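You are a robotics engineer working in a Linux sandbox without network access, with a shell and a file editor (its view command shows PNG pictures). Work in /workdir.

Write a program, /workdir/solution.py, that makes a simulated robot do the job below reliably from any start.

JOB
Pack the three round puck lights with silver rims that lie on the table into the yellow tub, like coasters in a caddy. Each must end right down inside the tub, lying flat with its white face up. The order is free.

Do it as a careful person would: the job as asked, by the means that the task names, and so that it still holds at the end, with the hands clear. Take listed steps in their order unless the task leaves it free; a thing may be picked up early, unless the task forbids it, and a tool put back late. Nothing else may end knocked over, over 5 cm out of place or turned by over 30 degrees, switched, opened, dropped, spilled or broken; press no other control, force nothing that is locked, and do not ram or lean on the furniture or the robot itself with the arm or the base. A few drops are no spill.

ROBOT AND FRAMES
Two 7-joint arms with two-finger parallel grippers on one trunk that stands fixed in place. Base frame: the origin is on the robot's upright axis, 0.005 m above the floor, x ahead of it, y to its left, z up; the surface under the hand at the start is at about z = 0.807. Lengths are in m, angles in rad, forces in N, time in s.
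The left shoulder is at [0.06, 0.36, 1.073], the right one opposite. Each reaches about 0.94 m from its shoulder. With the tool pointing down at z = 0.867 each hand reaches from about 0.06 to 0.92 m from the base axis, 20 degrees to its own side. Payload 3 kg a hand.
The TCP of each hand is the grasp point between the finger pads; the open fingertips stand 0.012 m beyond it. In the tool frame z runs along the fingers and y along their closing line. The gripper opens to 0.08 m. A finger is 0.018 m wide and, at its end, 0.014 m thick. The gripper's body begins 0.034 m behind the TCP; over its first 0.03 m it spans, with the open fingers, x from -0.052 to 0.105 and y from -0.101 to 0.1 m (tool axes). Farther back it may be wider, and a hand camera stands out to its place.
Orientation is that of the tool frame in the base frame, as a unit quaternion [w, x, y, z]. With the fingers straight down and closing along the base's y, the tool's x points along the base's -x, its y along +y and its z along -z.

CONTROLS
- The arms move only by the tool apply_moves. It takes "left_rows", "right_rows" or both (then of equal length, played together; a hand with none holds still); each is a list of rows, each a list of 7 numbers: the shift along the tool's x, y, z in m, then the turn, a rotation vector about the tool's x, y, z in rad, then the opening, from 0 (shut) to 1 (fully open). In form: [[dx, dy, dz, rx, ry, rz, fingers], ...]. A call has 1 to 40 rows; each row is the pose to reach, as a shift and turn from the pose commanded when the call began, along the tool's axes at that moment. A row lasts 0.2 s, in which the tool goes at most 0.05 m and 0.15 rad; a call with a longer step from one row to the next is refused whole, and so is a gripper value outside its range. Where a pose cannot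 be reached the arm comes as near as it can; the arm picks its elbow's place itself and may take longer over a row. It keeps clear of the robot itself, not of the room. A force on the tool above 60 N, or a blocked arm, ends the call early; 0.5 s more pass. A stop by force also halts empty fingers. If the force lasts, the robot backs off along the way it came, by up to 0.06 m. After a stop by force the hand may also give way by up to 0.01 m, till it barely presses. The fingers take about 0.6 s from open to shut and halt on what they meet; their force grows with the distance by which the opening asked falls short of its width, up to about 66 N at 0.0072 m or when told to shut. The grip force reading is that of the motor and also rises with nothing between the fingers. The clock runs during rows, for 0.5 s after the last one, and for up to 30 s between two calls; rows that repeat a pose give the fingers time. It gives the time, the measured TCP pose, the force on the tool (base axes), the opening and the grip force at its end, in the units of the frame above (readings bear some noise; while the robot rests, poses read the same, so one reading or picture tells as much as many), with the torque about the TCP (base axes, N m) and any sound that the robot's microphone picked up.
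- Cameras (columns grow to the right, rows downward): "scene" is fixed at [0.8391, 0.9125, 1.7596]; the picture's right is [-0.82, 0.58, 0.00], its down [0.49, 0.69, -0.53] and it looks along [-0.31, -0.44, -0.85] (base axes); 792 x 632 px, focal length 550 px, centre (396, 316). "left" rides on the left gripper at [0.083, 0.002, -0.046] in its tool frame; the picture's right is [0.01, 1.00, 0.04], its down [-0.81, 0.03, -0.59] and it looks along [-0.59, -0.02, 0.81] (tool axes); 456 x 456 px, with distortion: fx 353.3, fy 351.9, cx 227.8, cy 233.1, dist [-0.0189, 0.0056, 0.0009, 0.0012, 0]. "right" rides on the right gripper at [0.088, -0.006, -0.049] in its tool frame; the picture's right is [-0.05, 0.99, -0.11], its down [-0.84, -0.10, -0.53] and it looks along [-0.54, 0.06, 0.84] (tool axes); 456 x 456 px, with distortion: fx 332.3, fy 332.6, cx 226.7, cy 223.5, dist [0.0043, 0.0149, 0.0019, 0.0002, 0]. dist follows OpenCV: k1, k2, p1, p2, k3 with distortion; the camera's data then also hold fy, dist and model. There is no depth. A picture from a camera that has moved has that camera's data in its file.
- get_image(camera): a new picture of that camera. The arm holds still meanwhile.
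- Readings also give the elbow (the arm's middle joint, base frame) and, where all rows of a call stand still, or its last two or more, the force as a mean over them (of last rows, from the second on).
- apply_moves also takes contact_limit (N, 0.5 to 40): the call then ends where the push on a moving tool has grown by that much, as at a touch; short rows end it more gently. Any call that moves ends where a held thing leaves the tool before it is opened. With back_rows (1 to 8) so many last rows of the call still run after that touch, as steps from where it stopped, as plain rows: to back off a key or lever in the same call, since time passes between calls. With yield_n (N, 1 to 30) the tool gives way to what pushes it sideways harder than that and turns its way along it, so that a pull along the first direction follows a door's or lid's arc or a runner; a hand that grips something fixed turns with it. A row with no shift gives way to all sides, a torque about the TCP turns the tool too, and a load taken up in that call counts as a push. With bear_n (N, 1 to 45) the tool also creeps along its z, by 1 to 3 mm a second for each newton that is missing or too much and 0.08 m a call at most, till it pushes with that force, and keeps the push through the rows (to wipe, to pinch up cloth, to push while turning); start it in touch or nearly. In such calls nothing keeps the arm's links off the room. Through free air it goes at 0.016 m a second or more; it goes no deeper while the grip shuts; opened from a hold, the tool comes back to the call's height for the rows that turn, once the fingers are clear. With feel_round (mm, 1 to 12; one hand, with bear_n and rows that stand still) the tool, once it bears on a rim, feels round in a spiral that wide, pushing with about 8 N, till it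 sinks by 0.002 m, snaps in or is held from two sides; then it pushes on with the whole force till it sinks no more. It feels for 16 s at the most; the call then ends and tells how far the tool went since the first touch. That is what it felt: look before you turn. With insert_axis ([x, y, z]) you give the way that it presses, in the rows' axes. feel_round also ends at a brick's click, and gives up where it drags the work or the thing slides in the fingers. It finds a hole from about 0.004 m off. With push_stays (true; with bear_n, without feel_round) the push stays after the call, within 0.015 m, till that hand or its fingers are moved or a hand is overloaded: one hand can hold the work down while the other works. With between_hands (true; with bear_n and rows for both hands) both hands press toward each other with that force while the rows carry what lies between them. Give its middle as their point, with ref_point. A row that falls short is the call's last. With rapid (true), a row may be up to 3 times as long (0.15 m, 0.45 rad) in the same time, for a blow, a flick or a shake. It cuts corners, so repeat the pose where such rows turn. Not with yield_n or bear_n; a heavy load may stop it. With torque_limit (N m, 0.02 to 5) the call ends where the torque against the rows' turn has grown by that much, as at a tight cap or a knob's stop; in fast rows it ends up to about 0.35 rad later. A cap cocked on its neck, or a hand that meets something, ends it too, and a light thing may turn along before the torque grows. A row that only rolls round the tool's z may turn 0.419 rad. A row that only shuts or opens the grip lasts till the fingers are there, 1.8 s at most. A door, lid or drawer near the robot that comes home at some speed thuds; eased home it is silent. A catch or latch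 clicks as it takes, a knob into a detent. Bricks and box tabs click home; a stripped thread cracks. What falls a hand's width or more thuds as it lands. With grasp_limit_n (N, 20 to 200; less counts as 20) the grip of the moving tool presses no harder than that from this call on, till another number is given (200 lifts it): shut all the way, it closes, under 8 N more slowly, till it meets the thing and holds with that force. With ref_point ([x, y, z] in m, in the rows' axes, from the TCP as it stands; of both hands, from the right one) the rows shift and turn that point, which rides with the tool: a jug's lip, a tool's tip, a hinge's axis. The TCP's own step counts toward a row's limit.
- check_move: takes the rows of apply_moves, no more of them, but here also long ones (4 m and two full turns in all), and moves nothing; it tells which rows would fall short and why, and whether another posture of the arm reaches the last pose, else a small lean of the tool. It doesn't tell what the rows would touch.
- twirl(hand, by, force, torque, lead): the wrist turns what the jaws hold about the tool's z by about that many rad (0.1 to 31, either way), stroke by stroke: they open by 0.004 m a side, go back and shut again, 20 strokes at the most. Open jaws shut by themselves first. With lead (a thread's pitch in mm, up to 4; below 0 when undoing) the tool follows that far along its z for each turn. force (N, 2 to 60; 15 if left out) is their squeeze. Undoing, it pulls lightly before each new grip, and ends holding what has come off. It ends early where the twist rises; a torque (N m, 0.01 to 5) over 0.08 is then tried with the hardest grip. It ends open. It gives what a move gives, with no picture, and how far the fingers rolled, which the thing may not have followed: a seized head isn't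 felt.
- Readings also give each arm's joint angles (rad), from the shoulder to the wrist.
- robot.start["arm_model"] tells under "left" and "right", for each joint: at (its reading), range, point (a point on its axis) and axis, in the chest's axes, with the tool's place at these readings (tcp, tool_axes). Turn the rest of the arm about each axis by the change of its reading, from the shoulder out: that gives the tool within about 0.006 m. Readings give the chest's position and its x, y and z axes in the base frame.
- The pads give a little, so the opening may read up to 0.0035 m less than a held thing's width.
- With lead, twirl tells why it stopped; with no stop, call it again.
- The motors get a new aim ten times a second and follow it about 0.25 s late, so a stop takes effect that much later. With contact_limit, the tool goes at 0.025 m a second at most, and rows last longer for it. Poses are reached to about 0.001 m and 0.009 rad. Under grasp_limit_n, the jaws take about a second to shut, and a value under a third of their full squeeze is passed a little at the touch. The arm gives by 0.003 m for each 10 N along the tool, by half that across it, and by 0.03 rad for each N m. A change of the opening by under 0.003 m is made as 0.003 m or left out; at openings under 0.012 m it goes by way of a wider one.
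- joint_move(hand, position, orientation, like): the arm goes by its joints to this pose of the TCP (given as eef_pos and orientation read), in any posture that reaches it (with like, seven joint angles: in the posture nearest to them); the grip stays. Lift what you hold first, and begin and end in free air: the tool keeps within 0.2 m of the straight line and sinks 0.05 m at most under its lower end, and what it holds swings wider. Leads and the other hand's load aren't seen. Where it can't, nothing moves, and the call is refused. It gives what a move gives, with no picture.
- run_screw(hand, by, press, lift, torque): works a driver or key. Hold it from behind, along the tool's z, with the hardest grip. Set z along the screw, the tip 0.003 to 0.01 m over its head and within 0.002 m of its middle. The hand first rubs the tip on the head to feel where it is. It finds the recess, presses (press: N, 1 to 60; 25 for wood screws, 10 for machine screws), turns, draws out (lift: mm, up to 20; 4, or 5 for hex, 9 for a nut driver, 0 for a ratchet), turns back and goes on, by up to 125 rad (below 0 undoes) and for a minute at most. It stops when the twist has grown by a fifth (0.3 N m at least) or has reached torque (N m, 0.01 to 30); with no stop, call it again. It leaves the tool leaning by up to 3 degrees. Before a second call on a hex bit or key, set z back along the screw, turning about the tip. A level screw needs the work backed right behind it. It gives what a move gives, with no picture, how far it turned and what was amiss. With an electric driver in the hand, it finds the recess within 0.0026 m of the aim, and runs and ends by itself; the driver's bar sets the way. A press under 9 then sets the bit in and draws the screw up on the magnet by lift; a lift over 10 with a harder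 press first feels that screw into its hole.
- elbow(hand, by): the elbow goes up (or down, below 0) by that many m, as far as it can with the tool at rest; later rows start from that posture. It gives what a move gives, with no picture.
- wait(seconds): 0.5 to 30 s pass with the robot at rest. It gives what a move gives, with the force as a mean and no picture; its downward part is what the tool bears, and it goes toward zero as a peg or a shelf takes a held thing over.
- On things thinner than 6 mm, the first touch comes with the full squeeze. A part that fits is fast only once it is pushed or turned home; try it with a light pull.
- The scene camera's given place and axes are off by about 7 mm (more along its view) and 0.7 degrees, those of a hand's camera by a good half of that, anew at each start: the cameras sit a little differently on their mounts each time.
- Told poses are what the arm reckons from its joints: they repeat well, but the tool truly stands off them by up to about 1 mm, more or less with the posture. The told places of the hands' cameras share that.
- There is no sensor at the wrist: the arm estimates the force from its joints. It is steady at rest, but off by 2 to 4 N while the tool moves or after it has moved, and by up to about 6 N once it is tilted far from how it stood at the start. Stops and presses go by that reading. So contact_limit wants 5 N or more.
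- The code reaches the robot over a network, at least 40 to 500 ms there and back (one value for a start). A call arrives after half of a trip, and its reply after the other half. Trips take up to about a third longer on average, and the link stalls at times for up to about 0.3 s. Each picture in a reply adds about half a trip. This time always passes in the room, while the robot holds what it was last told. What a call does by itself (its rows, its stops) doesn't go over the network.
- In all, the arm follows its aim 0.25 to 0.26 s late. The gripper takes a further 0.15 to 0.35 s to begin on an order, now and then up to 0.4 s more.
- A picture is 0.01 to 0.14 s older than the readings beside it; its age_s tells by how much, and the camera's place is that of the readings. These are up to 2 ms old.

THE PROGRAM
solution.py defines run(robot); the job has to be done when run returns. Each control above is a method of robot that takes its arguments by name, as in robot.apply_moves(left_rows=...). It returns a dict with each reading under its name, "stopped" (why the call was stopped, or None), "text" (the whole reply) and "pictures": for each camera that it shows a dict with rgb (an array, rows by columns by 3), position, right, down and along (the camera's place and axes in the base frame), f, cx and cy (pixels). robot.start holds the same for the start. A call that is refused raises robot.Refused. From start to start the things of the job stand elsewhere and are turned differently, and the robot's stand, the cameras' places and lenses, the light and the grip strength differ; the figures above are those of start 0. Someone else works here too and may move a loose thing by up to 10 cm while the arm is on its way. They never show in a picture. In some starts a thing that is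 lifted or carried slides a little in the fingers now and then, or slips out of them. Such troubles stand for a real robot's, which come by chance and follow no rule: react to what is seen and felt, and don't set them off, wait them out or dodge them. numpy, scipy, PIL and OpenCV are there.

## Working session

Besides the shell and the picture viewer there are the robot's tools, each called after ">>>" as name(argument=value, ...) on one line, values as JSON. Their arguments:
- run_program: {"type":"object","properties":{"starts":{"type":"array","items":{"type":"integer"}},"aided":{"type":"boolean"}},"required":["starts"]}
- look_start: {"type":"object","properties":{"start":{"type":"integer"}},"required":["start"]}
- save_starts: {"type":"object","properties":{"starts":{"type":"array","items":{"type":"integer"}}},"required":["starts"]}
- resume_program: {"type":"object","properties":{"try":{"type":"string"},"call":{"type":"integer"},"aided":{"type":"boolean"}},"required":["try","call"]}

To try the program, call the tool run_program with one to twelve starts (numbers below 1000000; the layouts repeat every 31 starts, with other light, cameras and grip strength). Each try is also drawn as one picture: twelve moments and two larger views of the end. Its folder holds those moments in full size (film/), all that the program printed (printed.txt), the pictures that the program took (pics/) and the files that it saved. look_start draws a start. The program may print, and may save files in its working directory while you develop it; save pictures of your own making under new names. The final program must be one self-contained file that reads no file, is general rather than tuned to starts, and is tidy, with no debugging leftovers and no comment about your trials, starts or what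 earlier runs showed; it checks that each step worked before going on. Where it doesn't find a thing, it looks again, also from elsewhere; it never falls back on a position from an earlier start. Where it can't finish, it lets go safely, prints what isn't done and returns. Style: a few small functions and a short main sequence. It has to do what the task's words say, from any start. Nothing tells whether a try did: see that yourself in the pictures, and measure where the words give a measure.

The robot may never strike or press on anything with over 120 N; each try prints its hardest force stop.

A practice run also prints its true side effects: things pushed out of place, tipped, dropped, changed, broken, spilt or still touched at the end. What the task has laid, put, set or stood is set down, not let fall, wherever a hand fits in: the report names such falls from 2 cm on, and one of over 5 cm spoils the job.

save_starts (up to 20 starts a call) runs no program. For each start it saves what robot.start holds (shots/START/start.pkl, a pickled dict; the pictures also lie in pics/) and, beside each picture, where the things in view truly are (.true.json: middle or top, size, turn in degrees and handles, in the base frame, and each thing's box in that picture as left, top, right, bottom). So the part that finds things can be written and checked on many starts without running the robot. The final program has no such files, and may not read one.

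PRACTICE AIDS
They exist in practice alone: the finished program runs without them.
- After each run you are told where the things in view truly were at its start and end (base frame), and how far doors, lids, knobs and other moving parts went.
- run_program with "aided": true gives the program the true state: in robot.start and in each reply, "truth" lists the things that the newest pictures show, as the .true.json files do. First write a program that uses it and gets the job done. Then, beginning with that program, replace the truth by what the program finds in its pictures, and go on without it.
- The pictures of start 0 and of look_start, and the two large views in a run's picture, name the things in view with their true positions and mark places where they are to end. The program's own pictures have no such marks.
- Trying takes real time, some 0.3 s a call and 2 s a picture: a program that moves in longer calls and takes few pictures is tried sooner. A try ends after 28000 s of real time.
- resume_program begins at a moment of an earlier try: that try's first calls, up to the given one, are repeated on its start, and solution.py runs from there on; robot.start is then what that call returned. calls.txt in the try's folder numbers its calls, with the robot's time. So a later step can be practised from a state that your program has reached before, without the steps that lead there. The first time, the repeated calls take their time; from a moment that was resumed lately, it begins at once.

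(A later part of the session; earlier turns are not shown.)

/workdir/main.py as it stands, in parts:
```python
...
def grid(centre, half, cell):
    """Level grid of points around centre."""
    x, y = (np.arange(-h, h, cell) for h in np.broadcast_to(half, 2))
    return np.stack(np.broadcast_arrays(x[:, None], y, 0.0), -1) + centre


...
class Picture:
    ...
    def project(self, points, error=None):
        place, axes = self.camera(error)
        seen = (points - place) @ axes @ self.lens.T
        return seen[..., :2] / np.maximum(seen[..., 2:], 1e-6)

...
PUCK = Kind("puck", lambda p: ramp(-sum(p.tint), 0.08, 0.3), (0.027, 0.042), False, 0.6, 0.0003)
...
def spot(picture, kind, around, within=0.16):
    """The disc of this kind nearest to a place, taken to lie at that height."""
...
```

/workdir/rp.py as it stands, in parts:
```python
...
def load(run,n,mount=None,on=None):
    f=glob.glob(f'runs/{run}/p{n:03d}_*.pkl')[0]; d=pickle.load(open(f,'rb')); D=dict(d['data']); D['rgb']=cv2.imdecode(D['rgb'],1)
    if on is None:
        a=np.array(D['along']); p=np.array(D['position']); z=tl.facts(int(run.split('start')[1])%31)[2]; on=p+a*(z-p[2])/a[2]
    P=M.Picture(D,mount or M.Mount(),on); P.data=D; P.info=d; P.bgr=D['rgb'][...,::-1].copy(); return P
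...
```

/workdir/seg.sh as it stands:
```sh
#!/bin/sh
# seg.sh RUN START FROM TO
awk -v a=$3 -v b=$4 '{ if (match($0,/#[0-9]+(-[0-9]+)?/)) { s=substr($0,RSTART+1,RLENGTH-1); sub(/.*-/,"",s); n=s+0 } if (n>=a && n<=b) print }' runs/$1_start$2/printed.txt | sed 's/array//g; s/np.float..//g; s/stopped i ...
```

>>> run_program(starts=[24,62,55,54,94,102,103,110,120,111], aided=true)

```text
start 24: the program ran to its end; ended at 4002 s after 2617 calls; force stops 0; side effects: none; picture: runs/034_start24/film.png
truly, at the start (base frame, m): puck light middle [0.435, -0.019, 0.818], turned 59.0 degrees; puck light middle [0.627, 0.163, 0.818], turned -121.0 degrees; puck light middle [0.828, 0.358, 0.818], turned 129.0 degrees; bar pull middle [0.573, -0.16, 0.817], turned -81.0 degrees; puck lights drawer middle [0.75, -0.316, 1.06], slid to 0.0264 (shut 0.0, open 0.134); bar pull middle [0.483, -0.09, 0.817], turned -129.0 degrees; switches drawer middle [0.75, -0.316, 0.986], slid to 0.0259 (shut 0.0, open 0.134); yellow tub middle [0.5, 0.079, 0.846], turned -78.0 degrees; cabinet knob middle [0.702, 0.033, 0.824], turned -127.0 degrees; corner blocks drawer middle [0.871, -0.175, 0.986], slid to 0.0251 (shut 0.0, open 0.134); long pulls drawer middle [0.89, -0.192, 1.06], slid to 0.0 (shut 0.0, open 0.134); cabinet knob middle [0.656, 0.085, 0.824], turned -165.0 degrees; blue parts cabinet ninth drawer middle [0.77, -0.333, 0.913], slid to 0.0 (shut 0.0, open 0.134); driver bits drawer middle [0.89, -0.192, 0.913], slid to 0.0 (shut 0.0, open 0.134); cabinet knob middle [0.762, 0.102, 0.824], turned -149.0 degrees; black sticks drawer middle [0.87, -0.175, 0.839], slid to 0.0255 (shut 0.0, open 0.134)
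truly, at the end (base frame, m): puck light middle [0.498, 0.076, 0.822], turned 136.0 degrees; puck light middle [0.36, -0.159, 0.818], turned 143.0 degrees; puck light middle [0.504, 0.087, 0.835], turned 80.0 degrees; foam packing block middle [0.429, -0.362, 0.831]
truly, parts that move: puck lights drawer slides from 0 (shut) to 134 (open) mm: 26.4 at the start, 26.4 to 26.4 on the way, 26.4 at the end; switches drawer slides from 0 (shut) to 134 (open) mm: 25.9 at the start, 25.9 to 25.9 on the way, 25.9 at the end; corner blocks drawer slides from 0 (shut) to 134 (open) mm: 25.1 at the start, 25.1 to 25.1 on the way, 25.1 at the end; long pulls drawer slides from 0 (shut) to 134 (open) mm: 0 at the start, 0 to 0 on the way, 0 at the end; blue parts cabinet ninth drawer slides from 0 (shut) to 134 (open) mm: 0 at the start, 0 to 0 on the way, 0 at the end; driver bits drawer slides from 0 (shut) to 134 (open) mm: 0 at the start, 0 to 0 on the way, 0 at the end; black sticks drawer slides from 0 (shut) to 134 (open) mm: 25.5 at the start, 25.5 to 25.5 on the way, 25.5 at the end; label printer power button slides from 0 (shut) to 2 (open) mm: -0 at the start, -0 to -0 on the way, -0 at the end

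start 62: the program ran to its end; ended at 1266 s after 750 calls; force stops 0; side effects: none; picture: runs/034_start62/film.png
truly, at the start (base frame, m): puck light middle [0.666, 0.176, 0.813], turned 43.0 degrees; spare pot top [0.391, 0.327, 0.811], turned 3.0 degrees; puck light middle [0.495, 0.743, 0.813], turned -57.0 degrees; puck light middle [0.612, 0.918, 0.813], turned -5.0 degrees; bar pull middle [0.76, 0.496, 1.039], turned -83.0 degrees; long pulls drawer middle [0.756, 0.495, 1.052], slid to 0.0253 (shut 0.0, open 0.132); foam packing block middle [0.584, 0.052, 0.825]; yellow tub middle [0.391, 0.327, 0.841], turned 3.0 degrees; label printer power button middle [0.753, 0.064, 0.884], slid to -0.0 (shut 0.0, open 0.002); corner blocks drawer middle [0.755, 0.495, 0.979], slid to 0.0258 (shut 0.0, open 0.132); corner block middle [0.756, 0.533, 0.97], turned -86.0 degrees; cabinet knob middle [0.607, 0.541, 0.819], turned -110.0 degrees; puck lights drawer middle [0.798, 0.315, 1.052], slid to 0.0 (shut 0.0, open 0.132); switches drawer middle [0.772, 0.312, 0.979], slid to 0.0259 (shut 0.0, open 0.132); spare light switch middle [0.777, 0.313, 0.974], turned -85.0 degrees; bar pull middle [0.629, 0.334, 0.823], turned -85.0 degrees
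truly, at the end (base frame, m): puck light middle [0.392, 0.328, 0.843], turned 71.0 degrees; spare pot top [0.392, 0.323, 0.811], turned 3.0 degrees; puck light middle [0.392, 0.318, 0.817], turned -81.0 degrees; puck light middle [0.39, 0.318, 0.83], turned -48.0 degrees; yellow tub middle [0.392, 0.323, 0.841], turned 3.0 degrees
truly, parts that move: long pulls drawer slides from 0 (shut) to 132 (open) mm: 25.3 at the start, 25.3 to 25.3 on the way, 25.3 at the end; label printer power button slides from 0 (shut) to 2 (open) mm: -0 at the start, -0 to -0 on the way, -0 at the end; corner blocks drawer slides from 0 (shut) to 132 (open) mm: 25.8 at the start, 25.8 to 25.8 on the way, 25.8 at the end; puck lights drawer slides from 0 (shut) to 132 (open) mm: 0 at the start, 0 to 0 on the way, 0 at the end; switches drawer slides from 0 (shut) to 132 (open) mm: 25.9 at the start, 25.9 to 25.9 on the way, 25.9 at the end; blue parts cabinet ninth drawer slides from 0 (shut) to 132 (open) mm: 0 at the start, 0 to 0 on the way, 0 at the end; twelfth concealed hinge arm turns from 0 (shut) to 95 (open) degrees: -0 at the start, -0 to -0 on the way, -0 at the end; sixteenth concealed hinge arm turns from 0 (shut) to 95 (open) degrees: -0 at the start, -0 to -0 on the way, -0 at the end

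start 55: the program ran to its end; ended at 753 s after 598 calls; force stops 0; side effects: none; picture: runs/034_start55/film.png
truly, at the start (base frame, m): puck light middle [0.435, -0.019, 0.818], turned 59.0 degrees; spare pot top [0.5, 0.08, 0.816], turned -78.0 degrees; puck light middle [0.627, 0.163, 0.818], turned -121.0 degrees; puck light middle [0.828, 0.359, 0.818], turned 129.0 degrees; cabinet knob middle [0.702, 0.033, 0.824], turned -127.0 degrees; yellow tub middle [0.5, 0.08, 0.846], turned -78.0 degrees; bar pull middle [0.574, -0.16, 0.817], turned -81.0 degrees; cabinet knob middle [0.656, 0.086, 0.824], turned -165.0 degrees; bar pull middle [0.483, -0.089, 0.817], turned -129.0 degrees; corner blocks drawer middle [0.871, -0.175, 0.986], slid to 0.0251 (shut 0.0, open 0.134); switches drawer middle [0.75, -0.316, 0.986], slid to 0.0259 (shut 0.0, open 0.134); cabinet knob middle [0.762, 0.102, 0.824], turned -149.0 degrees; wax filler stick middle [0.837, -0.148, 0.828], turned -130.0 degrees; cabinet knob middle [0.768, 0.151, 0.824], turned -129.0 degrees; driver bits drawer middle [0.89, -0.191, 0.913], slid to 0.0 (shut 0.0, open 0.134); blue parts cabinet ninth drawer middle [0.77, -0.332, 0.913], slid to 0.0 (shut 0.0, open 0.134)
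truly, at the end (base frame, m): puck light middle [0.503, 0.077, 0.835], turned 129.0 degrees; spare pot top [0.502, 0.08, 0.816], turned -78.0 degrees; puck light middle [0.498, 0.075, 0.847], turned -17.0 degrees; foam packing block middle [0.429, -0.362, 0.831]
truly, parts that move: corner blocks drawer slides from 0 (shut) to 134 (open) mm: 25.1 at the start, 25.1 to 25.1 on the way, 25.1 at the end; switches drawer slides from 0 (shut) to 134 (open) mm: 25.9 at the start, 25.9 to 25.9 on the way, 25.9 at the end; driver bits drawer slides from 0 (shut) to 134 (open) mm: 0 at the start, 0 to 0 on the way, 0 at the end; blue parts cabinet ninth drawer slides from 0 (shut) to 134 (open) mm: 0 at the start, 0 to 0 on the way, 0 at the end; label printer power button slides from 0 (shut) to 2 (open) mm: -0 at the start, -0 to -0 on the way, -0 at the end; black sticks drawer slides from 0 (shut) to 134 (open) mm: 25.5 at the start, 25.5 to 25.5 on the way, 25.5 at the end; sixteenth concealed hinge arm turns from 0 (shut) to 95 (open) degrees: -0 at the start, -0 to -0 on the way, -0 at the end; twelfth concealed hinge arm turns from 0 (shut) to 95 (open) degrees: -0 at the start, -0 to -0 on the way, -0 at the end

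start 54: the program ran to its end; ended at 391 s after 245 calls; force stops 0; side effects: none; picture: runs/034_start54/film.png
truly, at the start (base frame, m): puck light middle [0.424, -0.071, 0.945], turned 84.0 degrees; puck light middle [0.394, 0.299, 0.945], turned 32.0 degrees; puck light middle [0.613, 0.662, 0.945], turned 27.0 degrees; bar pull middle [0.546, 0.088, 0.943], turned -32.0 degrees; cabinet knob middle [0.531, 0.511, 0.953], turned -104.0 degrees; puck lights drawer middle [0.776, 0.106, 1.222], slid to 0.0279 (shut 0.0, open 0.153); bar pull middle [0.665, 0.139, 0.943], turned -87.0 degrees; cabinet knob middle [0.587, 0.59, 0.953], turned -47.0 degrees; cabinet knob middle [0.58, 0.488, 0.953], turned -109.0 degrees; bar pull middle [0.713, 0.313, 1.207], turned -85.0 degrees; yellow tub middle [0.263, 0.183, 0.973], turned 109.0 degrees; switches drawer middle [0.803, 0.108, 1.138], slid to 0.0 (shut 0.0, open 0.153); cabinet knob middle [0.603, 0.433, 0.953], turned -55.0 degrees; twelfth concealed hinge arm middle [0.342, 0.822, 0.948], turned to -0.0 degrees (shut 0.0, open 95.0); blue parts cabinet ninth drawer middle [0.803, 0.108, 1.053], slid to 0.0 (shut 0.0, open 0.153); cabinet knob middle [0.563, 0.361, 0.953], turned -96.0 degrees
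truly, at the end (base frame, m): puck light middle [0.259, 0.179, 0.961], turned 77.0 degrees; puck light middle [0.613, 0.662, 0.945], turned 27.0 degrees; sixteenth concealed hinge arm middle [0.257, 0.815, 0.948], turned to -0.0 degrees (shut 0.0, open 95.0); twelfth concealed hinge arm middle [0.342, 0.822, 0.948], turned to -0.0 degrees (shut 0.0, open 95.0); cabinet knob middle [0.531, 0.511, 0.953], turned -104.0 degrees; concealed hinge middle [0.258, 0.873, 0.946], turned -92.0 degrees; eighth concealed hinge arm middle [0.418, 0.829, 0.948], turned to -0.0 degrees (shut 0.0, open 95.0); concealed hinge middle [0.338, 0.88, 0.946], turned -86.0 degrees; cabinet knob middle [0.587, 0.59, 0.953], turned -47.0 degrees; cabinet knob middle [0.58, 0.488, 0.953], turned -109.0 degrees; concealed hinge middle [0.418, 0.887, 0.946], turned -89.0 degrees; fifteenth concealed hinge arm middle [0.257, 0.938, 0.948], turned to -0.0 degrees (shut 0.0, open 95.0)
truly, parts that move: puck lights drawer slides from 0 (shut) to 153 (open) mm: 27.9 at the start, 27.9 to 27.9 on the way, 27.9 at the end; switches drawer slides from 0 (shut) to 153 (open) mm: 0 at the start, 0 to 0 on the way, 0 at the end; twelfth concealed hinge arm turns from 0 (shut) to 95 (open) degrees: -0 at the start, -0 to -0 on the way, -0 at the end; blue parts cabinet ninth drawer slides from 0 (shut) to 153 (open) mm: 0 at the start, 0 to 0 on the way, 0 at the end; sixteenth concealed hinge arm turns from 0 (shut) to 95 (open) degrees: -0 at the start, -0 to -0 on the way, -0 at the end; long pulls drawer slides from 0 (shut) to 153 (open) mm: 27.9 at the start, 27.9 to 27.9 on the way, 27.9 at the end; eighth concealed hinge arm turns from 0 (shut) to 95 (open) degrees: -0 at the start, -0 to -0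 on the way, -0 at the end; fifteenth concealed hinge arm turns from 0 (shut) to 95 (open) degrees: -0 at the start, -0 to -0 on the way, -0 at the end

start 94: the program ran to its end; ended at 512 s after 371 calls; force stops 0; side effects: none; picture: runs/034_start94/film.png
truly, at the start (base frame, m): puck light middle [0.355, -0.186, 0.83], turned 18.0 degrees; spare pot top [0.6, 0.159, 0.828], turned 178.0 degrees; puck light middle [0.829, 0.059, 0.83], turned 137.0 degrees; puck light middle [0.871, 0.225, 0.83], turned 166.0 degrees; puck lights drawer middle [0.807, -0.287, 1.071], slid to 0.0 (shut 0.0, open 0.133); bar pull middle [0.561, -0.203, 0.828], turned -130.0 degrees; bar pull middle [0.49, -0.182, 0.828], turned -104.0 degrees; yellow tub middle [0.6, 0.159, 0.858], turned 178.0 degrees; switches drawer middle [0.807, -0.287, 0.998], slid to 0.0 (shut 0.0, open 0.133); spare light switch middle [0.81, -0.29, 0.993], turned -129.0 degrees; foam packing block middle [0.468, -0.328, 0.843]; blue parts cabinet ninth drawer middle [0.786, -0.271, 0.924], slid to 0.0264 (shut 0.0, open 0.133); bar pull middle [0.891, -0.119, 1.058], turned -128.0 degrees; spare light switch middle [0.84, -0.314, 0.993], turned -129.0 degrees; cabinet knob middle [0.665, 0.045, 0.836], turned -72.0 degrees; long pulls drawer middle [0.922, -0.143, 1.071], slid to 0.0 (shut 0.0, open 0.133)
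truly, at the end (base frame, m): puck light middle [0.604, 0.174, 0.859], turned 52.0 degrees; spare pot top [0.603, 0.167, 0.828], turned 179.0 degrees; puck light middle [0.605, 0.171, 0.834], turned 121.0 degrees; puck light middle [0.606, 0.172, 0.847], turned 175.0 degrees; foam packing block middle [0.468, -0.328, 0.843]
truly, parts that move: puck lights drawer slides from 0 (shut) to 133 (open) mm: 0 at the start, 0 to 0 on the way, 0 at the end; switches drawer slides from 0 (shut) to 133 (open) mm: 0 at the start, 0 to 0 on the way, 0 at the end; blue parts cabinet ninth drawer slides from 0 (shut) to 133 (open) mm: 26.4 at the start, 26.4 to 26.4 on the way, 26.4 at the end; long pulls drawer slides from 0 (shut) to 133 (open) mm: 0 at the start, 0 to 0 on the way, 0 at the end; short pulls drawer slides from 0 (shut) to 133 (open) mm: 25.3 at the start, 25.3 to 25.3 on the way, 25.3 at the end; corner blocks drawer slides from 0 (shut) to 133 (open) mm: -0 at the start, -0 to -0 on the way, -0 at the end; driver bits drawer slides from 0 (shut) to 133 (open) mm: 0 at the start, 0 to 0 on the way, 0 at the end; sixteenth concealed hinge arm turns from 0 (shut) to 95 (open) degrees: -0 at the start, -0 to -0 on the way, -0 at the end

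start 102: the program ran to its end; ended at 680 s after 479 calls; force stops 0; side effects: none; picture: runs/034_start102/film.png
truly, at the start (base frame, m): puck light middle [0.49, -0.244, 0.819], turned -119.0 degrees; spare pot top [0.546, -0.087, 0.816], turned -76.0 degrees; puck light middle [0.789, 0.07, 0.819], turned -117.0 degrees; puck light middle [0.817, 0.201, 0.819], turned 175.0 degrees; yellow tub middle [0.546, -0.087, 0.847], turned -76.0 degrees; puck lights drawer middle [0.727, -0.426, 1.058], slid to 0.0 (shut 0.0, open 0.133); bar pull middle [0.599, -0.147, 0.828], turned -142.0 degrees; switches drawer middle [0.727, -0.426, 0.985], slid to 0.0 (shut 0.0, open 0.133); spare light switch middle [0.73, -0.429, 0.98], turned -142.0 degrees; bar pull middle [0.679, -0.204, 0.817], turned -132.0 degrees; blue parts cabinet ninth drawer middle [0.711, -0.406, 0.912], slid to 0.0255 (shut 0.0, open 0.133); long pulls drawer middle [0.855, -0.292, 1.058], slid to 0.0255 (shut 0.0, open 0.133); foam packing block middle [0.389, -0.389, 0.831]; spare light switch middle [0.753, -0.459, 0.98], turned -142.0 degrees; label printer power button middle [0.49, -0.524, 0.889], slid to -0.0 (shut 0.0, open 0.002); corner blocks drawer middle [0.871, -0.312, 0.985], slid to 0.0 (shut 0.0, open 0.133)
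truly, at the end (base frame, m): puck light middle [0.545, -0.09, 0.823], turned -125.0 degrees; spare pot top [0.54, -0.092, 0.816], turned -75.0 degrees; puck light middle [0.537, -0.095, 0.848], turned -151.0 degrees; puck light middle [0.544, -0.094, 0.836], turned 148.0 degrees; label printer power button middle [0.49, -0.524, 0.889], slid to -0.0 (shut 0.0, open 0.002); foam packing block middle [0.389, -0.389, 0.831]; label printer middle [0.566, -0.567, 0.872], turned -142.0 degrees
truly, parts that move: puck lights drawer slides from 0 (shut) to 133 (open) mm: 0 at the start, 0 to 0 on the way, 0 at the end; switches drawer slides from 0 (shut) to 133 (open) mm: 0 at the start, 0 to 0 on the way, 0 at the end; blue parts cabinet ninth drawer slides from 0 (shut) to 133 (open) mm: 25.5 at the start, 25.5 to 25.5 on the way, 25.5 at the end; long pulls drawer slides from 0 (shut) to 133 (open) mm: 25.5 at the start, 25.5 to 25.5 on the way, 25.5 at the end; label printer power button slides from 0 (shut) to 2 (open) mm: -0 at the start, -0 to -0 on the way, -0 at the end; corner blocks drawer slides from 0 (shut) to 133 (open) mm: 0 at the start, 0 to 0 on the way, 0 at the end; blue parts cabinet twelfth drawer slides from 0 (shut) to 133 (open) mm: 25.5 at the start, 25.5 to 25.5 on the way, 25.5 at the end; driver bits drawer slides from 0 (shut) to 133 (open) mm: 26.2 at the start, 26.2 to 26.2 on the way, 26.2 at the end

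start 103: the program ran to its end; ended at 486 s after 320 calls; force stops 0; side effects: none; picture: runs/034_start103/film.png
truly, at the start (base frame, m): puck light middle [0.466, 0.302, 0.955], turned -30.0 degrees; puck light middle [0.548, 0.72, 0.955], turned 130.0 degrees; puck light middle [0.421, 0.864, 0.955], turned 117.0 degrees; foam packing block middle [0.61, -0.102, 0.969]; bar pull middle [0.566, 0.303, 0.966], turned -112.0 degrees; cabinet knob middle [0.634, 0.547, 0.962], turned -109.0 degrees; label printer power button middle [0.804, -0.126, 1.037], slid to -0.0 (shut 0.0, open 0.002); puck lights drawer middle [0.912, 0.151, 1.233], slid to -0.0 (shut 0.0, open 0.154)
truly, at the end (base frame, m): puck light middle [0.719, 0.477, 0.985], turned -1.0 degrees; spare pot top [0.718, 0.478, 0.952], turned -64.0 degrees
truly, parts that move: label printer power button slides from 0 (shut) to 2 (open) mm: -0 at the start, -0 to -0 on the way, -0 at the end; puck lights drawer slides from 0 (shut) to 154 (open) mm: -0 at the start, -0 to -0 on the way, -0 at the end; long pulls drawer slides from 0 (shut) to 154 (open) mm: 27.8 at the start, 27.8 to 27.8 on the way, 27.8 at the end; short pulls drawer slides from 0 (shut) to 154 (open) mm: 0 at the start, 0 to 0 on the way, 0 at the end; hinge plates drawer slides from 0 (shut) to 154 (open) mm: 26.4 at the start, 26.4 to 26.4 on the way, 26.4 at the end; corner blocks drawer slides from 0 (shut) to 154 (open) mm: 0 at the start, 0 to 0 on the way, 0 at the end; driver bits drawer slides from 0 (shut) to 154 (open) mm: 30.7 at the start, 30.7 to 30.7 on the way, 30.7 at the end; boring bits drawer slides from 0 (shut) to 154 (open) mm: 0 at the start, 0 to 0 on the way, 0 at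 the end

start 110: the program ran to its end; ended at 968 s after 577 calls; force stops 0; side effects: none; picture: runs/034_start110/film.png
truly, at the start (base frame, m): puck light middle [0.744, -0.083, 0.924], turned 178.0 degrees; puck light middle [0.781, 0.163, 0.924], turned -133.0 degrees; puck light middle [0.916, 0.365, 0.924], turned 71.0 degrees; puck lights drawer middle [0.801, -0.389, 1.194], slid to 0.0 (shut 0.0, open 0.149); switches drawer middle [0.801, -0.389, 1.112], slid to -0.0 (shut 0.0, open 0.149); corner blocks drawer middle [0.916, -0.216, 1.112], slid to 0.0251 (shut 0.0, open 0.149); bar pull middle [0.718, -0.192, 0.936], turned -177.0 degrees; long pulls drawer middle [0.935, -0.232, 1.194], slid to 0.0 (shut 0.0, open 0.149); bar pull middle [0.677, -0.304, 0.923], turned -165.0 degrees; blue parts cabinet ninth drawer middle [0.801, -0.389, 1.03], slid to 0.0 (shut 0.0, open 0.149); driver bits drawer middle [0.935, -0.232, 1.03], slid to 0.0 (shut 0.0, open 0.149); blue parts cabinet twelfth drawer middle [0.801, -0.389, 0.948], slid to 0.0 (shut 0.0, open 0.149); long driver bit middle [0.958, -0.253, 1.013], turned -130.0 degrees; cabinet knob middle [0.872, -0.087, 0.932], turned 178.0 degrees; wax filler stick middle [0.918, -0.218, 0.935], turned -129.0 degrees; black sticks drawer middle [0.935, -0.232, 0.948], slid to 0.0 (shut 0.0, open 0.149)
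truly, at the end (base frame, m): puck light middle [0.585, 0.132, 0.954], turned -121.0 degrees; spare pot top [0.585, 0.137, 0.922], turned 89.0 degrees; puck light middle [0.588, 0.142, 0.941], turned -153.0 degrees; foam packing block middle [0.421, -0.422, 0.939]; label printer power button middle [0.562, -0.549, 1.004], slid to -0.0 (shut 0.0, open 0.002)
truly, parts that move: puck lights drawer slides from 0 (shut) to 149 (open) mm: 0 at the start, 0 to 0 on the way, 0 at the end; switches drawer slides from 0 (shut) to 149 (open) mm: -0 at the start, -0 to -0 on the way, -0 at the end; corner blocks drawer slides from 0 (shut) to 149 (open) mm: 25.1 at the start, 25.1 to 25.1 on the way, 25.1 at the end; long pulls drawer slides from 0 (shut) to 149 (open) mm: 0 at the start, 0 to 0 on the way, 0 at the end; blue parts cabinet ninth drawer slides from 0 (shut) to 149 (open) mm: 0 at the start, 0 to 0 on the way, 0 at the end; driver bits drawer slides from 0 (shut) to 149 (open) mm: 0 at the start, 0 to 0 on the way, 0 at the end; blue parts cabinet twelfth drawer slides from 0 (shut) to 149 (open) mm: 0 at the start, 0 to 0 on the way, 0 at the end; black sticks drawer slides from 0 (shut) to 149 (open) mm: 0 at the start, 0 to 0 on the way, 0 at the end

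start 120: the program ran to its end; ended at 608 s after 327 calls; force stops 0; side effects: none; picture: runs/034_start120/film.png
truly, at the start (base frame, m): puck light middle [0.336, -0.247, 0.842], turned 30.0 degrees; spare pot top [0.646, -0.073, 0.84], turned 64.0 degrees; puck light middle [0.715, 0.166, 0.842], turned 77.0 degrees; puck light middle [0.731, 0.365, 0.842], turned 168.0 degrees; puck lights drawer middle [0.807, -0.319, 1.09], slid to 0.0 (shut 0.0, open 0.137); yellow tub middle [0.646, -0.073, 0.868], turned 64.0 degrees; bar pull middle [0.53, -0.118, 0.852], turned -123.0 degrees; switches drawer middle [0.807, -0.319, 1.014], slid to 0.0 (shut 0.0, open 0.137); bar pull middle [0.574, -0.23, 0.841], turned -150.0 degrees; long pulls drawer middle [0.925, -0.171, 1.09], slid to 0.0 (shut 0.0, open 0.137); cabinet knob middle [0.669, 0.016, 0.848], turned -160.0 degrees; blue parts cabinet ninth drawer middle [0.807, -0.319, 0.939], slid to 0.0 (shut 0.0, open 0.137); spare light switch middle [0.841, -0.347, 1.009], turned -129.0 degrees; corner blocks drawer middle [0.925, -0.171, 1.014], slid to 0.0 (shut 0.0, open 0.137); cabinet knob middle [0.744, 0.008, 0.848], turned -179.0 degrees; foam packing block middle [0.459, -0.36, 0.855]
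truly, at the end (base frame, m): puck light middle [0.64, -0.078, 0.845], turned 80.0 degrees; spare pot top [0.644, -0.077, 0.84], turned 65.0 degrees; puck light middle [0.648, -0.074, 0.857], turned 68.0 degrees; puck light middle [0.647, -0.071, 0.869], turned 158.0 degrees; foam packing block middle [0.459, -0.36, 0.855]; label printer power button middle [0.592, -0.473, 0.916], slid to -0.0 (shut 0.0, open 0.002)
truly, parts that move: puck lights drawer slides from 0 (shut) to 137 (open) mm: 0 at the start, 0 to 0 on the way, 0 at the end; switches drawer slides from 0 (shut) to 137 (open) mm: 0 at the start, 0 to 0 on the way, 0 at the end; long pulls drawer slides from 0 (shut) to 137 (open) mm: 0 at the start, 0 to 0 on the way, 0 at the end; blue parts cabinet ninth drawer slides from 0 (shut) to 137 (open) mm: 0 at the start, 0 to 0 on the way, 0 at the end; corner blocks drawer slides from 0 (shut) to 137 (open) mm: 0 at the start, 0 to 0 on the way, 0 at the end; driver bits drawer slides from 0 (shut) to 137 (open) mm: 0 at the start, 0 to 0 on the way, 0 at the end; blue parts cabinet twelfth drawer slides from 0 (shut) to 137 (open) mm: 0 at the start, 0 to 0 on the way, 0 at the end; black sticks drawer slides from 0 (shut) to 137 (open) mm: 0 at the start, 0 to 0 on the way, 0 at the end

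start 111: the program ran to its end; ended at 626 s after 392 calls; force stops 0; side effects: none; picture: runs/034_start111/film.png
truly, at the start (base frame, m): puck light middle [0.465, -0.855, 0.912], turned -99.0 degrees; spare pot top [0.372, -0.505, 0.909], turned -105.0 degrees; puck light middle [0.308, -0.182, 0.912], turned 107.0 degrees; puck light middle [0.448, -0.11, 0.912], turned 160.0 degrees; twelfth concealed hinge arm middle [0.444, -0.024, 0.915], turned to -0.0 degrees (shut 0.0, open 95.0); eighth concealed hinge arm middle [0.554, -0.018, 0.915], turned to -0.0 degrees (shut 0.0, open 95.0); concealed hinge middle [0.444, 0.031, 0.913], turned -90.0 degrees; concealed hinge middle [0.547, 0.036, 0.913], turned -83.0 degrees; yellow tub middle [0.372, -0.505, 0.939], turned -105.0 degrees; eleventh concealed hinge arm middle [0.446, 0.096, 0.915], turned to -0.0 degrees (shut 0.0, open 95.0); seventh concealed hinge arm middle [0.515, 0.098, 0.915], turned to -0.0 degrees (shut 0.0, open 95.0); concealed hinge middle [0.333, -0.022, 0.913], turned -117.0 degrees; fifteenth concealed hinge arm middle [0.369, 0.094, 0.915], turned to -0.0 degrees (shut 0.0, open 95.0); sixteenth concealed hinge arm middle [0.308, -0.071, 0.915], turned to -0.0 degrees (shut 0.0, open 95.0); concealed hinge middle [0.441, 0.15, 0.913], turned -84.0 degrees; concealed hinge middle [0.519, 0.152, 0.913], turned -94.0 degrees
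truly, at the end (base frame, m): spare pot top [0.373, -0.503, 0.909], turned -105.0 degrees; puck light middle [0.621, -0.08, 0.912], turned 120.0 degrees; puck light middle [0.368, -0.503, 0.928], turned -166.0 degrees; yellow tub middle [0.373, -0.503, 0.939], turned -105.0 degrees; concealed hinge middle [0.357, 0.387, 0.913], turned -92.0 degrees; bar pull middle [0.495, -0.602, 0.924], turned -105.0 degrees; thirteenth concealed hinge arm middle [0.355, 0.332, 0.915], turned to -0.0 degrees (shut 0.0, open 95.0); concealed hinge middle [0.435, 0.389, 0.913], turned -88.0 degrees; ninth concealed hinge arm middle [0.436, 0.334, 0.915], turned to -0.0 degrees (shut 0.0, open 95.0); concealed hinge middle [0.512, 0.391, 0.913], turned -92.0 degrees; concealed hinge middle [0.36, 0.267, 0.913], turned -92.0 degrees; cabinet knob middle [0.47, -0.326, 0.92], turned -49.0 degrees; fifth concealed hinge arm middle [0.51, 0.336, 0.915], turned to -0.0 degrees (shut 0.0, open 95.0); concealed hinge middle [0.438, 0.269, 0.913], turned -94.0 degrees
truly, parts that move: twelfth concealed hinge arm turns from 0 (shut) to 95 (open) degrees: -0 at the start, -0 to -0 on the way, -0 at the end; eighth concealed hinge arm turns from 0 (shut) to 95 (open) degrees: -0 at the start, -0 to -0 on the way, -0 at the end; eleventh concealed hinge arm turns from 0 (shut) to 95 (open) degrees: -0 at the start, -0 to -0 on the way, -0 at the end; seventh concealed hinge arm turns from 0 (shut) to 95 (open) degrees: -0 at the start, -0 to -0 on the way, -0 at the end; fifteenth concealed hinge arm turns from 0 (shut) to 95 (open) degrees: -0 at the start, -0 to -0 on the way, -0 at the end; sixteenth concealed hinge arm turns from 0 (shut) to 95 (open) degrees: -0 at the start, -0 to -0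 on the way, -0 at the end; thirteenth concealed hinge arm turns from 0 (shut) to 95 (open) degrees: -0 at the start, -0 to -0 on the way, -0 at the end; ninth concealed hinge arm turns from 0 (shut) to 95 (open) degrees: -0 at the start, -0 to -0 on the way, -0 at the end
```

```bash
cd /workdir && python3 story.py 034 | cut -c1-600; grep -l leant runs/034*/printed.txt
```

```text
== 034_start102 
 #34 n=0.0 rr st=inf free(21,1.4) !pick#66 <no puck is seen near [ 0.49 -0.24  0.83]> 
 #77 n=0.0 ll st=3.7 free(16,3.0) pick(0.40,-0.21,y-58,l0) passed ll st=1.1 pick(0.34,-0.22,y5,l26) face(1.00 rolled 2 err[-1,0]) LAID tub[-4,-2] 
 #189 n=1.1 ll st=inf free(4,3.7) pick(0.82,0.20,y-11,l0) passed ll st=inf free(11,2.1) pick(0.68,0.04,y-27,l0) passed ll st=1.1 pick(0.36,-0.22,y7,l26) face(1.00 rolled 5 err[0,0]) LAID tub[-5,-4] 
 #354 n=2.1 ll st=inf free(33,0.3) pick(0.79,0.07,y-21,l10) passed ll st=0.2 pick(0.70,0.04,y63,l26) face(1.00 rolled 5 err[0,0]) LAID tub[-6,-5] 
 #478 n=3.0 cpu 18
== 034_start103 
 #31 n=0.0 ll st=5.1 free(60,3.5) !pick#62 <no puck is seen near [0.42 0.87 0.96]> 
 #72 n=0.0 ll st=3.2 pick(0.45,0.77,y106,l26) face(1.00 rolled 4 err[0,1]) LAID tub[0,-2] 
 #140 n=0.0 ll st=1.6 pick(0.55,0.72,y156,l26) face(1.00 rolled 4 err[0,1]) LAID tub[0,-2] 
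 #209 n=2.0 ll st=inf free(176,0.3) pick(0.47,0.30,y-8,l0) passed ll st=0.1 pick(0.50,0.48,y-85,l26) face(1.00 rolled 3 err[1,0]) LAID tub[1,-2] 
 #318 n=3.0 cpu 14
== 034_start110 
 #32 n=0.0 ll st=inf free(25,3.0) pick(0.92,0.37,y20,l30) passed ll st=1.8 pick(0.80,0.30,y105,l26) face(1.00 rolled 2 err[0,2]) LAID tub[1,1] 
 #141 n=1.1 ll st=1.9 pick(0.78,0.16,y75,l26) !stand_up#176 SLIP 
 #187 n=1.1 rr st=inf free(40,1.2) pick(0.74,-0.08,y-7,l0) passed rr st=0.8 pick(0.64,-0.08,y155,l26) face(1.00 rolled 6 err[-1,1]) !lay_in#293 <no tub is seen near [0.58 0.13 0.99]> !find_face#317 <no puck stands on edge> 
 #328 n=1.1 ll st=3.4 pick(0.78,0.16,y74,l26) !stand_up#367 SLIP 
 #378 n=1.0 ll st=4.7 free(70,0.3) pick(0.78,0.16,y-15,l0) passed ll st=0.3 pick(0.74,0.22,y87,l26) face(1.00 rolled 4 err[0,1]) LAID tub[1,3] 
 #491 n=2.1 ll st=2.6 pick(0.63,-0.08,y-157,l26) face(1.00 rolled 1 err[0,0]) LAID tub[2,2] 
 #575 n=3.1 cpu 23
== 034_start111 
 #31 n=0.0 free(43,5.9) pick(0.31,-0.18,y-65,l0) passed rr st=inf free(14,3.5) pick(0.38,-0.26,y17,l0) passed !triangulate#126 <the views of the puck disagree> 
 #135 n=0.0 rr st=7.5 free(114,0.4) pick(0.46,-0.85,y-40,l10) passed rr st=0.1 pick(0.38,-0.76,y-141,l26) face(1.00 rolled 2 err[0,1]) LAID tub[1,2] 
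 #244 n=1.1 rr st=2.5 pick(0.45,-0.11,y-107,l26) face(1.00 rolled 1 err[-1,0]) LAID tub[1,2] 
 #335 n=2.1 !triangulate#366 Not done: 2 of 3 puck lights are seen to lie flat in the tub. cpu 15
== 034_start120 
 #34 n=0.0 ll st=inf free(10,2.2) pick(0.34,-0.25,y-65,l0) !pass_on#76 SLIP 
 #89 n=0.0 ll st=2.7 pick(0.34,-0.17,y27,l26) face(1.00 rolled 5 err[0,-1]) LAID tub[-2,-4] 
 #166 n=1.1 ll st=2.5 pick(0.72,0.16,y83,l26) face(1.00 rolled 9 err[1,-1]) LAID tub[-2,-4] 
 #239 n=2.1 ll st=3.2 pick(0.73,0.36,y-119,l26) face(0.99 rolled 4 err[1,0]) !lay_in#292 SLIP face(0.98 rolled 6 err[1,0]) LAID tub[-2,-4] 
 #326 n=3.1 cpu 13
== 034_start24 
 #32 n=0.0 ll st=inf free(25,2.9) pick(0.63,0.16,y-89,l0) passed ll st=1.9 !pick#111 <the left hand finds no clear pose> 
 #120 n=0.0 ll st=3.6 free(11,4.8) !pick#161 <no puck is seen near [0.83 0.36 0.82]> 
 #171 n=0.0 ll st=inf free(3,2.9) pick(0.43,-0.02,y-74,l0) passed ll st=4.9 free(19,6.6) pick(0.66,-0.04,y-43,l0) passed ll st=1.9 pick(0.68,-0.04,y-132,l26) face(1.00 rolled 5 err[-1,-1]) LAID tub[1,1] 
 #333 n=1.1 ll st=inf free(25,5.1) pick(0.76,0.30,y5,l0) passed ll st=inf free(35,4.7) pick(0.80,0.24,y10,l0) passed ll st=1.7 pick(0.78,0.28,y103,l26) face(1.00 rolled 13 err[0,1]) LAID tub[1,2] 
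 #504 n=2.0 ll st=3.2 !pick#542 <the left hand finds no clear pose> 
 #551 n=2.0 ll st=4.8 free(19,3.9) pick(0.38,-0.16,y-78,l0) passed ll st=2.6 pick(0.36,-0.22,y37,l26) face(1.00 rolled 4 err[0,0]) !lay_in#654 SLIP !find_face#674 <no puck stands on edge> 
 #683 n=2.0 ll st=inf free(15,2.8) pick(0.43,-0.07,y-28,l0) passed ll st=4.8 free(40,6.0) pick(0.66,-0.04,y-43,l0) !pass_on#772 SLIP 
 #782 n=2.0 rr st=inf free(4,14.8) pick(0.61,-0.07,y27,l0) !pass_on#834 SLIP 
 #847 n=2.0 rr st=inf free(1,17.2) pick(0.68,-0.06,y25,l0) passed rr st=inf free(11,12.9) pick(0.64,-0.12,y12,l0) passed rr st=inf free(4,17.1) pick(0.66,-0.04,y27,l0) !pass_on#998 SLIP 
 #1010 n=2.0 rr st=inf free(0,inf) !pass_on#1055 <there is no free place to stand a puck up> 
 #1066 n=2.0 rr st=inf free(1,18.2) pick(0.65,-0.09,y24,l0) !pass_on#1126 <the right hand finds no clear pose> 
 #1139 n=2.0 rr st=inf free(3,25.7) pick(0.65,-0.09,y24,l0) !pass_on#1197 SLIP 
 #1209 n=2.0 rr st=inf free(2,28.7) pick(0.65,-0.09,y24,l0) passed rr st=inf free(7,18.9) pick(0.66,-0.04,y27,l0) passed rr st=inf free(7,25.5) pick(0.64,-0.10,y24,l0) passed rr st=inf free(5,26.2) pick(0.66,-0.04,y28,l0) !pass_on#1417 SLIP 
 #1430 n=2.0 rr st=inf free(4,20.1) pick(0.66,-0.10,y3,l0) passed rr st=7.5 free(3,21.8) pick(0.66,-0.02,y29,l0) passed rr st=inf free(6,25.7) pick(0.64,-0.10,y24,l0) passed rr st=inf free(8,18.0) pick(0.66,-0.12,y-8,l0) !pass_on#1632 SLIP 
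 #1644 n=2.0 !find_face#1696 <no puck stands on edge> 
 #1707 n=2.0 !find_face#1762 <no puck stands on edge> 
 #1773 n=2.0 !find_face#1819 <no puck stands on edge> 
 #1830 n=2.0 rr st=inf free(1,32.2) pick(0.66,-0.08,y24,l0) !pass_on#1886 SLIP 
 #1898 n=2.0 !find_face#1940 <no puck stands on edge> 
 #1951 n=2.0 rr st=inf free(0,inf) !pass_on#1998 <there is no free place to stand a puck up> 
 #2009 n=2.0 !find_face#2057 <no puck stands on edge> 
 #2068 n=2.0 rr st=inf free(1,36.9) pick(0.66,-0.08,y-15,l0) !pass_on#2127 SLIP 
 #2139 n=2.0 !find_face#2191 <no puck stands on edge> 
 #2202 n=2.0 rr st=inf free(4,20.3) pick(0.67,-0.07,y15,l0) passed rr st=inf free(11,20.8) pick(0.64,-0.12,y12,l0) passed rr st=inf free(4,22.1) pick(0.64,-0.10,y24,l0) passed rr st=inf free(5,15.9) pick(0.66,-0.04,y28,l0) passed rr st=inf free(7,22.5) pick(0.64,-0.10,y24,l0) passed rr st=inf free(5,20.5) pick(0.66,-0.04,y28,l0) passed rr st=inf free(9,16.9) pick(0.64,-0.10,y24,l0) passed rr st=8.9 free(18,10.7) pick(0.64,-0.16,y-20,l0) passed <no room is found to stand a puck up> Not done: 2 of 3 puck lights are seen to lie flat in the tub. cpu 134
== 034_start54 
 #32 n=0.0 rr st=0.6 pick(0.42,-0.07,y158,l26) face(0.99 rolled 0 err[0,0]) LAID tub[-3,0] 
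 #106 n=1.1 rr st=1.9 pick(0.39,0.30,y-57,l26) face(1.00 rolled 7 err[0,-1]) LAID tub[-2,1] 
 #186 n=2.1 !triangulate#203 Not done: 2 of 3 puck lights are seen to lie flat in the tub. cpu 8
== 034_start55 
 #31 n=0.0 ll st=3.9 free(13,3.7) !pick#62 <no puck is seen near [0.83 0.36 0.82]> 
 #72 n=0.0 ll st=inf free(40,2.9) pick(0.76,0.32,y-3,l0) passed ll st=2.6 pick(0.66,-0.04,y-143,l26) face(1.00 rolled 2 err[0,0]) LAID tub[1,1] 
 #190 n=1.1 ll st=inf free(46,2.9) pick(0.63,0.16,y-99,l0) passed ll st=1.2 !pick#269 <the left hand finds no clear pose> 
 #278 n=1.1 ll st=inf free(6,4.0) pick(0.43,-0.02,y-75,l0) passed ll st=2.4 pick(0.66,-0.04,y-143,l26) face(1.00 rolled 7 err[0,0]) LAID tub[2,0] 
 #388 n=2.1 ll st=3.0 !pick#447 <the left hand finds no clear pose> 
 #456 n=2.1 ll st=4.5 free(22,1.7) pick(0.38,-0.16,y-78,l0) passed ll st=1.8 pick(0.66,-0.04,y-143,l26) face(1.00 rolled 1 err[0,1]) LAID tub[2,0] 
 #596 n=3.0 cpu 23
== 034_start62 
 #35 n=0.0 ll st=1.5 !pick#64 <no puck is seen near [0.49 0.74 0.82]> 
 #104 n=0.0 ll st=0.6 pick(0.50,0.67,y105,l26) face(1.00 rolled 1 err[0,-1]) LAID tub[0,-2] 
 #205 n=0.0 ll st=inf free(155,0.3) pick(0.61,0.92,y15,l30) !pass_on#253 SLIP 
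 #292 n=0.0 ll st=6.5 free(177,0.3) pick(0.54,0.82,y33,l0) passed ll st=0.1 pick(0.44,0.50,y120,l26) !stand_up#367 SLIP 
 #408 n=0.0 ll st=1.6 pick(0.44,0.50,y120,l26) face(1.00 rolled 3 err[0,0]) LAID tub[1,-7] 
 #509 n=2.1 ll st=inf free(30,0.3) pick(0.67,0.18,y3,l30) !pass_on#564 SLIP 
 #579 n=2.1 ll st=inf free(28,0.3) pick(0.66,0.17,y12,l30) passed ll st=1.7 pick(0.48,0.16,y-135,l26) face(1.00 rolled 14 err[-1,-1]) LAID tub[1,-4] 
 #747 n=3.0 cpu 26
== 034_start94 
 #32 n=0.0 ll st=inf free(23,3.4) pick(0.83,0.06,y9,l24) passed ll st=2.6 pick(0.66,-0.02,y-142,l26) face(1.00 rolled 2 err[1,0]) LAID tub[3,7] 
 #146 n=1.1 ll st=inf free(29,1.1) pick(0.87,0.22,y-9,l18) passed ll st=0.8 pick(0.76,0.28,y83,l26) face(1.00 rolled 10 err[-1,0]) LAID tub[3,8] 
 #258 n=2.1 ll st=inf free(145,1.6) pick(0.35,-0.19,y-61,l0) passed ll st=1.6 pick(0.48,-0.06,y45,l26) face(1.00 rolled 2 err[-2,-1]) LAID tub[3,8] 
 #369 n=3.0 cpu 14
```

```bash
cd /workdir && W=200 ./seg.sh 034 54 186 245 | grep -v '^ #' | cut -c1-200 | uniq -c -w 30 | head -24; echo; W=200 ./seg.sh 034 111 112 127 | grep -v '^ #' | cut -c1-200| uniq -c -w 30;  W=200 ./seg.sh 034 111 336 392 | grep -v '^ #' | cut -c1-200| uniq -c -w 30 | head -20
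```

```text
      1  > spot #186-186 ('tub', ([0.2617, 0.1827, 1.0106]), 0.0492, 1.0) | P[0.256,0.185,0.948] P[0.259,0.179,0.961] P[0.613,0.662,0.945] T[0.261,0.184,0.973]
      1  > triangulate #186-186 ('tub', ([0.2616, 0.1826, 1.0103]), 0.0493, 'cost 0.3', ([ 0.0019, -0.002 , 0.0057, -0.0064, -0.004 , 0.0015])) | P[0.256,0.185,0.948] P[0.259,0.179,0.961] P[0.613,0.662,0.945]
      1  > count_packed #171-186 2.0500000000000003 | P[0.256,0.185,0.948] P[0.259,0.179,0.961] P[0.613,0.662,0.945] T[0.261,0.184,0.973]
      1  > spot #194-194 ('puck', ([0.6124, 0.6594, 0.9499]), 0.0323, 0.84) | P[0.256,0.185,0.948] P[0.259,0.179,0.961] P[0.613,0.662,0.945]
      1  > spot #197-197 ('puck', ([0.6134, 0.6622, 0.9499]), 0.0347, 0.88) | P[0.256,0.185,0.948] P[0.259,0.179,0.961] P[0.613,0.662,0.945]
      1  > spot #200-200 ('puck', ([0.6104, 0.6608, 0.9499]), 0.0331, 0.85) | P[0.256,0.185,0.948] P[0.259,0.179,0.961] P[0.613,0.662,0.945]
      1  > spot #203-203 ('puck', ([0.6129, 0.6595, 0.9499]), 0.0322, 0.88) | P[0.256,0.185,0.948] P[0.259,0.179,0.961] P[0.613,0.662,0.945]
      1  ! triangulate #203-203 the views of the puck disagree | P[0.256,0.185,0.948] P[0.259,0.179,0.961] P[0.613,0.662,0.945]
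      1  > spot #213-213 ('puck', ([0.6125, 0.6599, 0.9499]), 0.0324, 0.83) | P[0.256,0.185,0.948] P[0.259,0.179,0.961] P[0.613,0.662,0.945]
      1  > spot #216-216 ('puck', ([0.6135, 0.6621, 0.9499]), 0.0345, 0.92) | P[0.256,0.185,0.948] P[0.259,0.179,0.961] P[0.613,0.662,0.945]
      1  > spot #219-219 ('puck', ([0.6101, 0.6619, 0.9499]), 0.0327, 0.87) | P[0.256,0.185,0.948] P[0.259,0.179,0.961] P[0.613,0.662,0.945]
      1  > spot #222-222 ('puck', ([0.6127, 0.6592, 0.9499]), 0.0323, 0.87) | P[0.256,0.185,0.948] P[0.259,0.179,0.961] P[0.613,0.662,0.945]
      1  ! triangulate #222-222 the views of the puck disagree | P[0.256,0.185,0.948] P[0.259,0.179,0.961] P[0.613,0.662,0.945]
      1  > spot #228-228 ('puck', ([0.6121, 0.6599, 0.9499]), 0.0322, 0.83) | P[0.256,0.185,0.948] P[0.259,0.179,0.961] P[0.613,0.662,0.945]
      1  > spot #231-231 ('puck', ([0.6131, 0.6621, 0.9499]), 0.0345, 0.89) | P[0.256,0.185,0.948] P[0.259,0.179,0.961] P[0.613,0.662,0.945]
      1  > spot #234-234 ('puck', ([0.6101, 0.662 , 0.9499]), 0.0326, 0.86) | P[0.256,0.185,0.948] P[0.259,0.179,0.961] P[0.613,0.662,0.945]
      1  > spot #237-237 ('puck', ([0.613 , 0.6592, 0.9499]), 0.0323, 0.88) | P[0.256,0.185,0.948] P[0.259,0.179,0.961] P[0.613,0.662,0.945]
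      1  ! triangulate #237-237 the views of the puck disagree | P[0.256,0.185,0.948] P[0.259,0.179,0.961] P[0.613,0.662,0.945]
      1 Not done: 2 of 3 puck lights are seen to lie flat in the tub.
      1 cpu 8
      1  

      1  > pass_on #90-114 (([ 0.62 , -0.0801, 0.9166]), 'table 0.9049') | P[0.465,-0.855,0.912] P[0.621,-0.08,0.912] P[0.448,-0.11,0.912]
      1  > spot #117-117 ('puck', ([ 0.6173, -0.0778, 0.9166]), 0.032, 0.8) | P[0.465,-0.855,0.912] P[0.621,-0.08,0.912] P[0.448,-0.11,0.912]
      1  > spot #120-120 ('puck', ([ 0.6178, -0.0812, 0.9166]), 0.0311, 0.93) | P[0.465,-0.855,0.912] P[0.621,-0.08,0.912] P[0.448,-0.11,0.912]
      1  > spot #123-123 ('puck', ([ 0.6192, -0.079 , 0.9166]), 0.0331, 1.0) | P[0.465,-0.855,0.912] P[0.621,-0.08,0.912] P[0.448,-0.11,0.912]
      1  > spot #126-126 ('puck', ([ 0.6192, -0.0788, 0.9166]), 0.0331, 0.99) | P[0.465,-0.855,0.912] P[0.621,-0.08,0.912] P[0.448,-0.11,0.912]
      1  ! triangulate #126-126 the views of the puck disagree | P[0.465,-0.855,0.912] P[0.621,-0.08,0.912] P[0.448,-0.11,0.912]
      1 Setback: the views of the puck disagree
      1  ! spot #340-340 no puck is seen near [0.36 0.27 0.92] | P[0.368,-0.503,0.928]
      1  ! spot #344-344 no puck is seen near [ 0.37 -0.36 0.92] | P[0.368,-0.503,0.928] T[0.373,-0.503,0.939]
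      1  ! spot #348-348 no puck is seen near [ 0.53 -0.33 0.92] | P[0.621,-0.08,0.912] P[0.368,-0.503,0.928] T[0.373,-0.503,0.939]
      1  > spot #357-357 ('puck', ([ 0.6168, -0.078 , 0.9163]), 0.0319, 0.85) | P[0.621,-0.08,0.912] P[0.368,-0.503,0.928]
      1  > spot #360-360 ('puck', ([ 0.6169, -0.08 , 0.9163]), 0.0319, 0.9) | P[0.621,-0.08,0.912] P[0.368,-0.503,0.928]
      1  > spot #363-363 ('puck', ([ 0.6191, -0.0788, 0.9163]), 0.033, 0.99) | P[0.621,-0.08,0.912] P[0.368,-0.503,0.928]
      1  > spot #366-366 ('puck', ([ 0.6194, -0.0787, 0.9163]), 0.033, 1.0) | P[0.621,-0.08,0.912] P[0.368,-0.503,0.928]
      1  ! triangulate #366-366 the views of the puck disagree | P[0.621,-0.08,0.912] P[0.368,-0.503,0.928]
      1  > spot #374-374 ('puck', ([ 0.617 , -0.0778, 0.9163]), 0.0319, 0.87) | P[0.621,-0.08,0.912] P[0.368,-0.503,0.928]
      1  > spot #377-377 ('puck', ([ 0.6169, -0.0797, 0.9163]), 0.0318, 0.93) | P[0.621,-0.08,0.912] P[0.368,-0.503,0.928]
      1  > spot #380-380 ('puck', ([ 0.6192, -0.0792, 0.9163]), 0.0331, 1.0) | P[0.621,-0.08,0.912] P[0.368,-0.503,0.928]
      1  > spot #384-384 ('puck', ([ 0.6191, -0.0789, 0.9163]), 0.0331, 0.99) | P[0.621,-0.08,0.912] P[0.368,-0.503,0.928]
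      1  ! triangulate #384-384 the views of the puck disagree | P[0.621,-0.08,0.912] P[0.368,-0.503,0.928]
      1 Not done: 2 of 3 puck lights are seen to lie flat in the tub.
      1 cpu 15
      1  
```

```bash
cd /workdir && cat > t_crop.py <<'E'
import sys,re,glob,cv2,numpy as np, rp, main as M
rows=[]
for spec in sys.argv[1:]:
    run,ns=spec.split(':'); run=run.replace('_','_start'); top=[];bot=[]
    L=open('runs/%s/printed.txt'%run).read().split('\n')
    for n in map(int,ns.split(',')):
        l=next(l for l in L if l.startswith('  > spot #%d-'%n)); v=[float(x) for x in re.findall(r'-?\d+\.\d*',l.split(' | ')[0])]
        c=np.array(v[:3]); r=v[3]
        t=[l for l in L[:L.index(l)] if l.startswith('  > triangulate')]
        P=rp.load(run,n,on=c-[0,0,.012]); d=M.spot(P,M.PUCK,c)
        G=M.grid(d.centre,0.056,0.0004); uv=P.project(G).astype(np.float32)
        im=cv2.remap(P.bgr,uv[...,0],uv[...,1],cv2.INTER_LINEAR); m=cv2.remap((M.PUCK.mask(P)*255).astype(np.uint8),uv[...,0],uv[...,1],cv2.INTER_LINEAR); m=np.dstack([m]*3)
        cv2.circle(m,(140,140),int(d.radius/0.0004),(0,0,255),1)
        top.append(im[:280,:280]); bot.append(m[:280,:280])
    rows+=[np.hstack(top),np.hstack(bot)]
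cv2.imwrite('v/a.png',np.vstack(rows))
E
python3 t_crop.py 034_54:194,197,200,203 034_111:117,120,123,126
```

```text
(no output)
```

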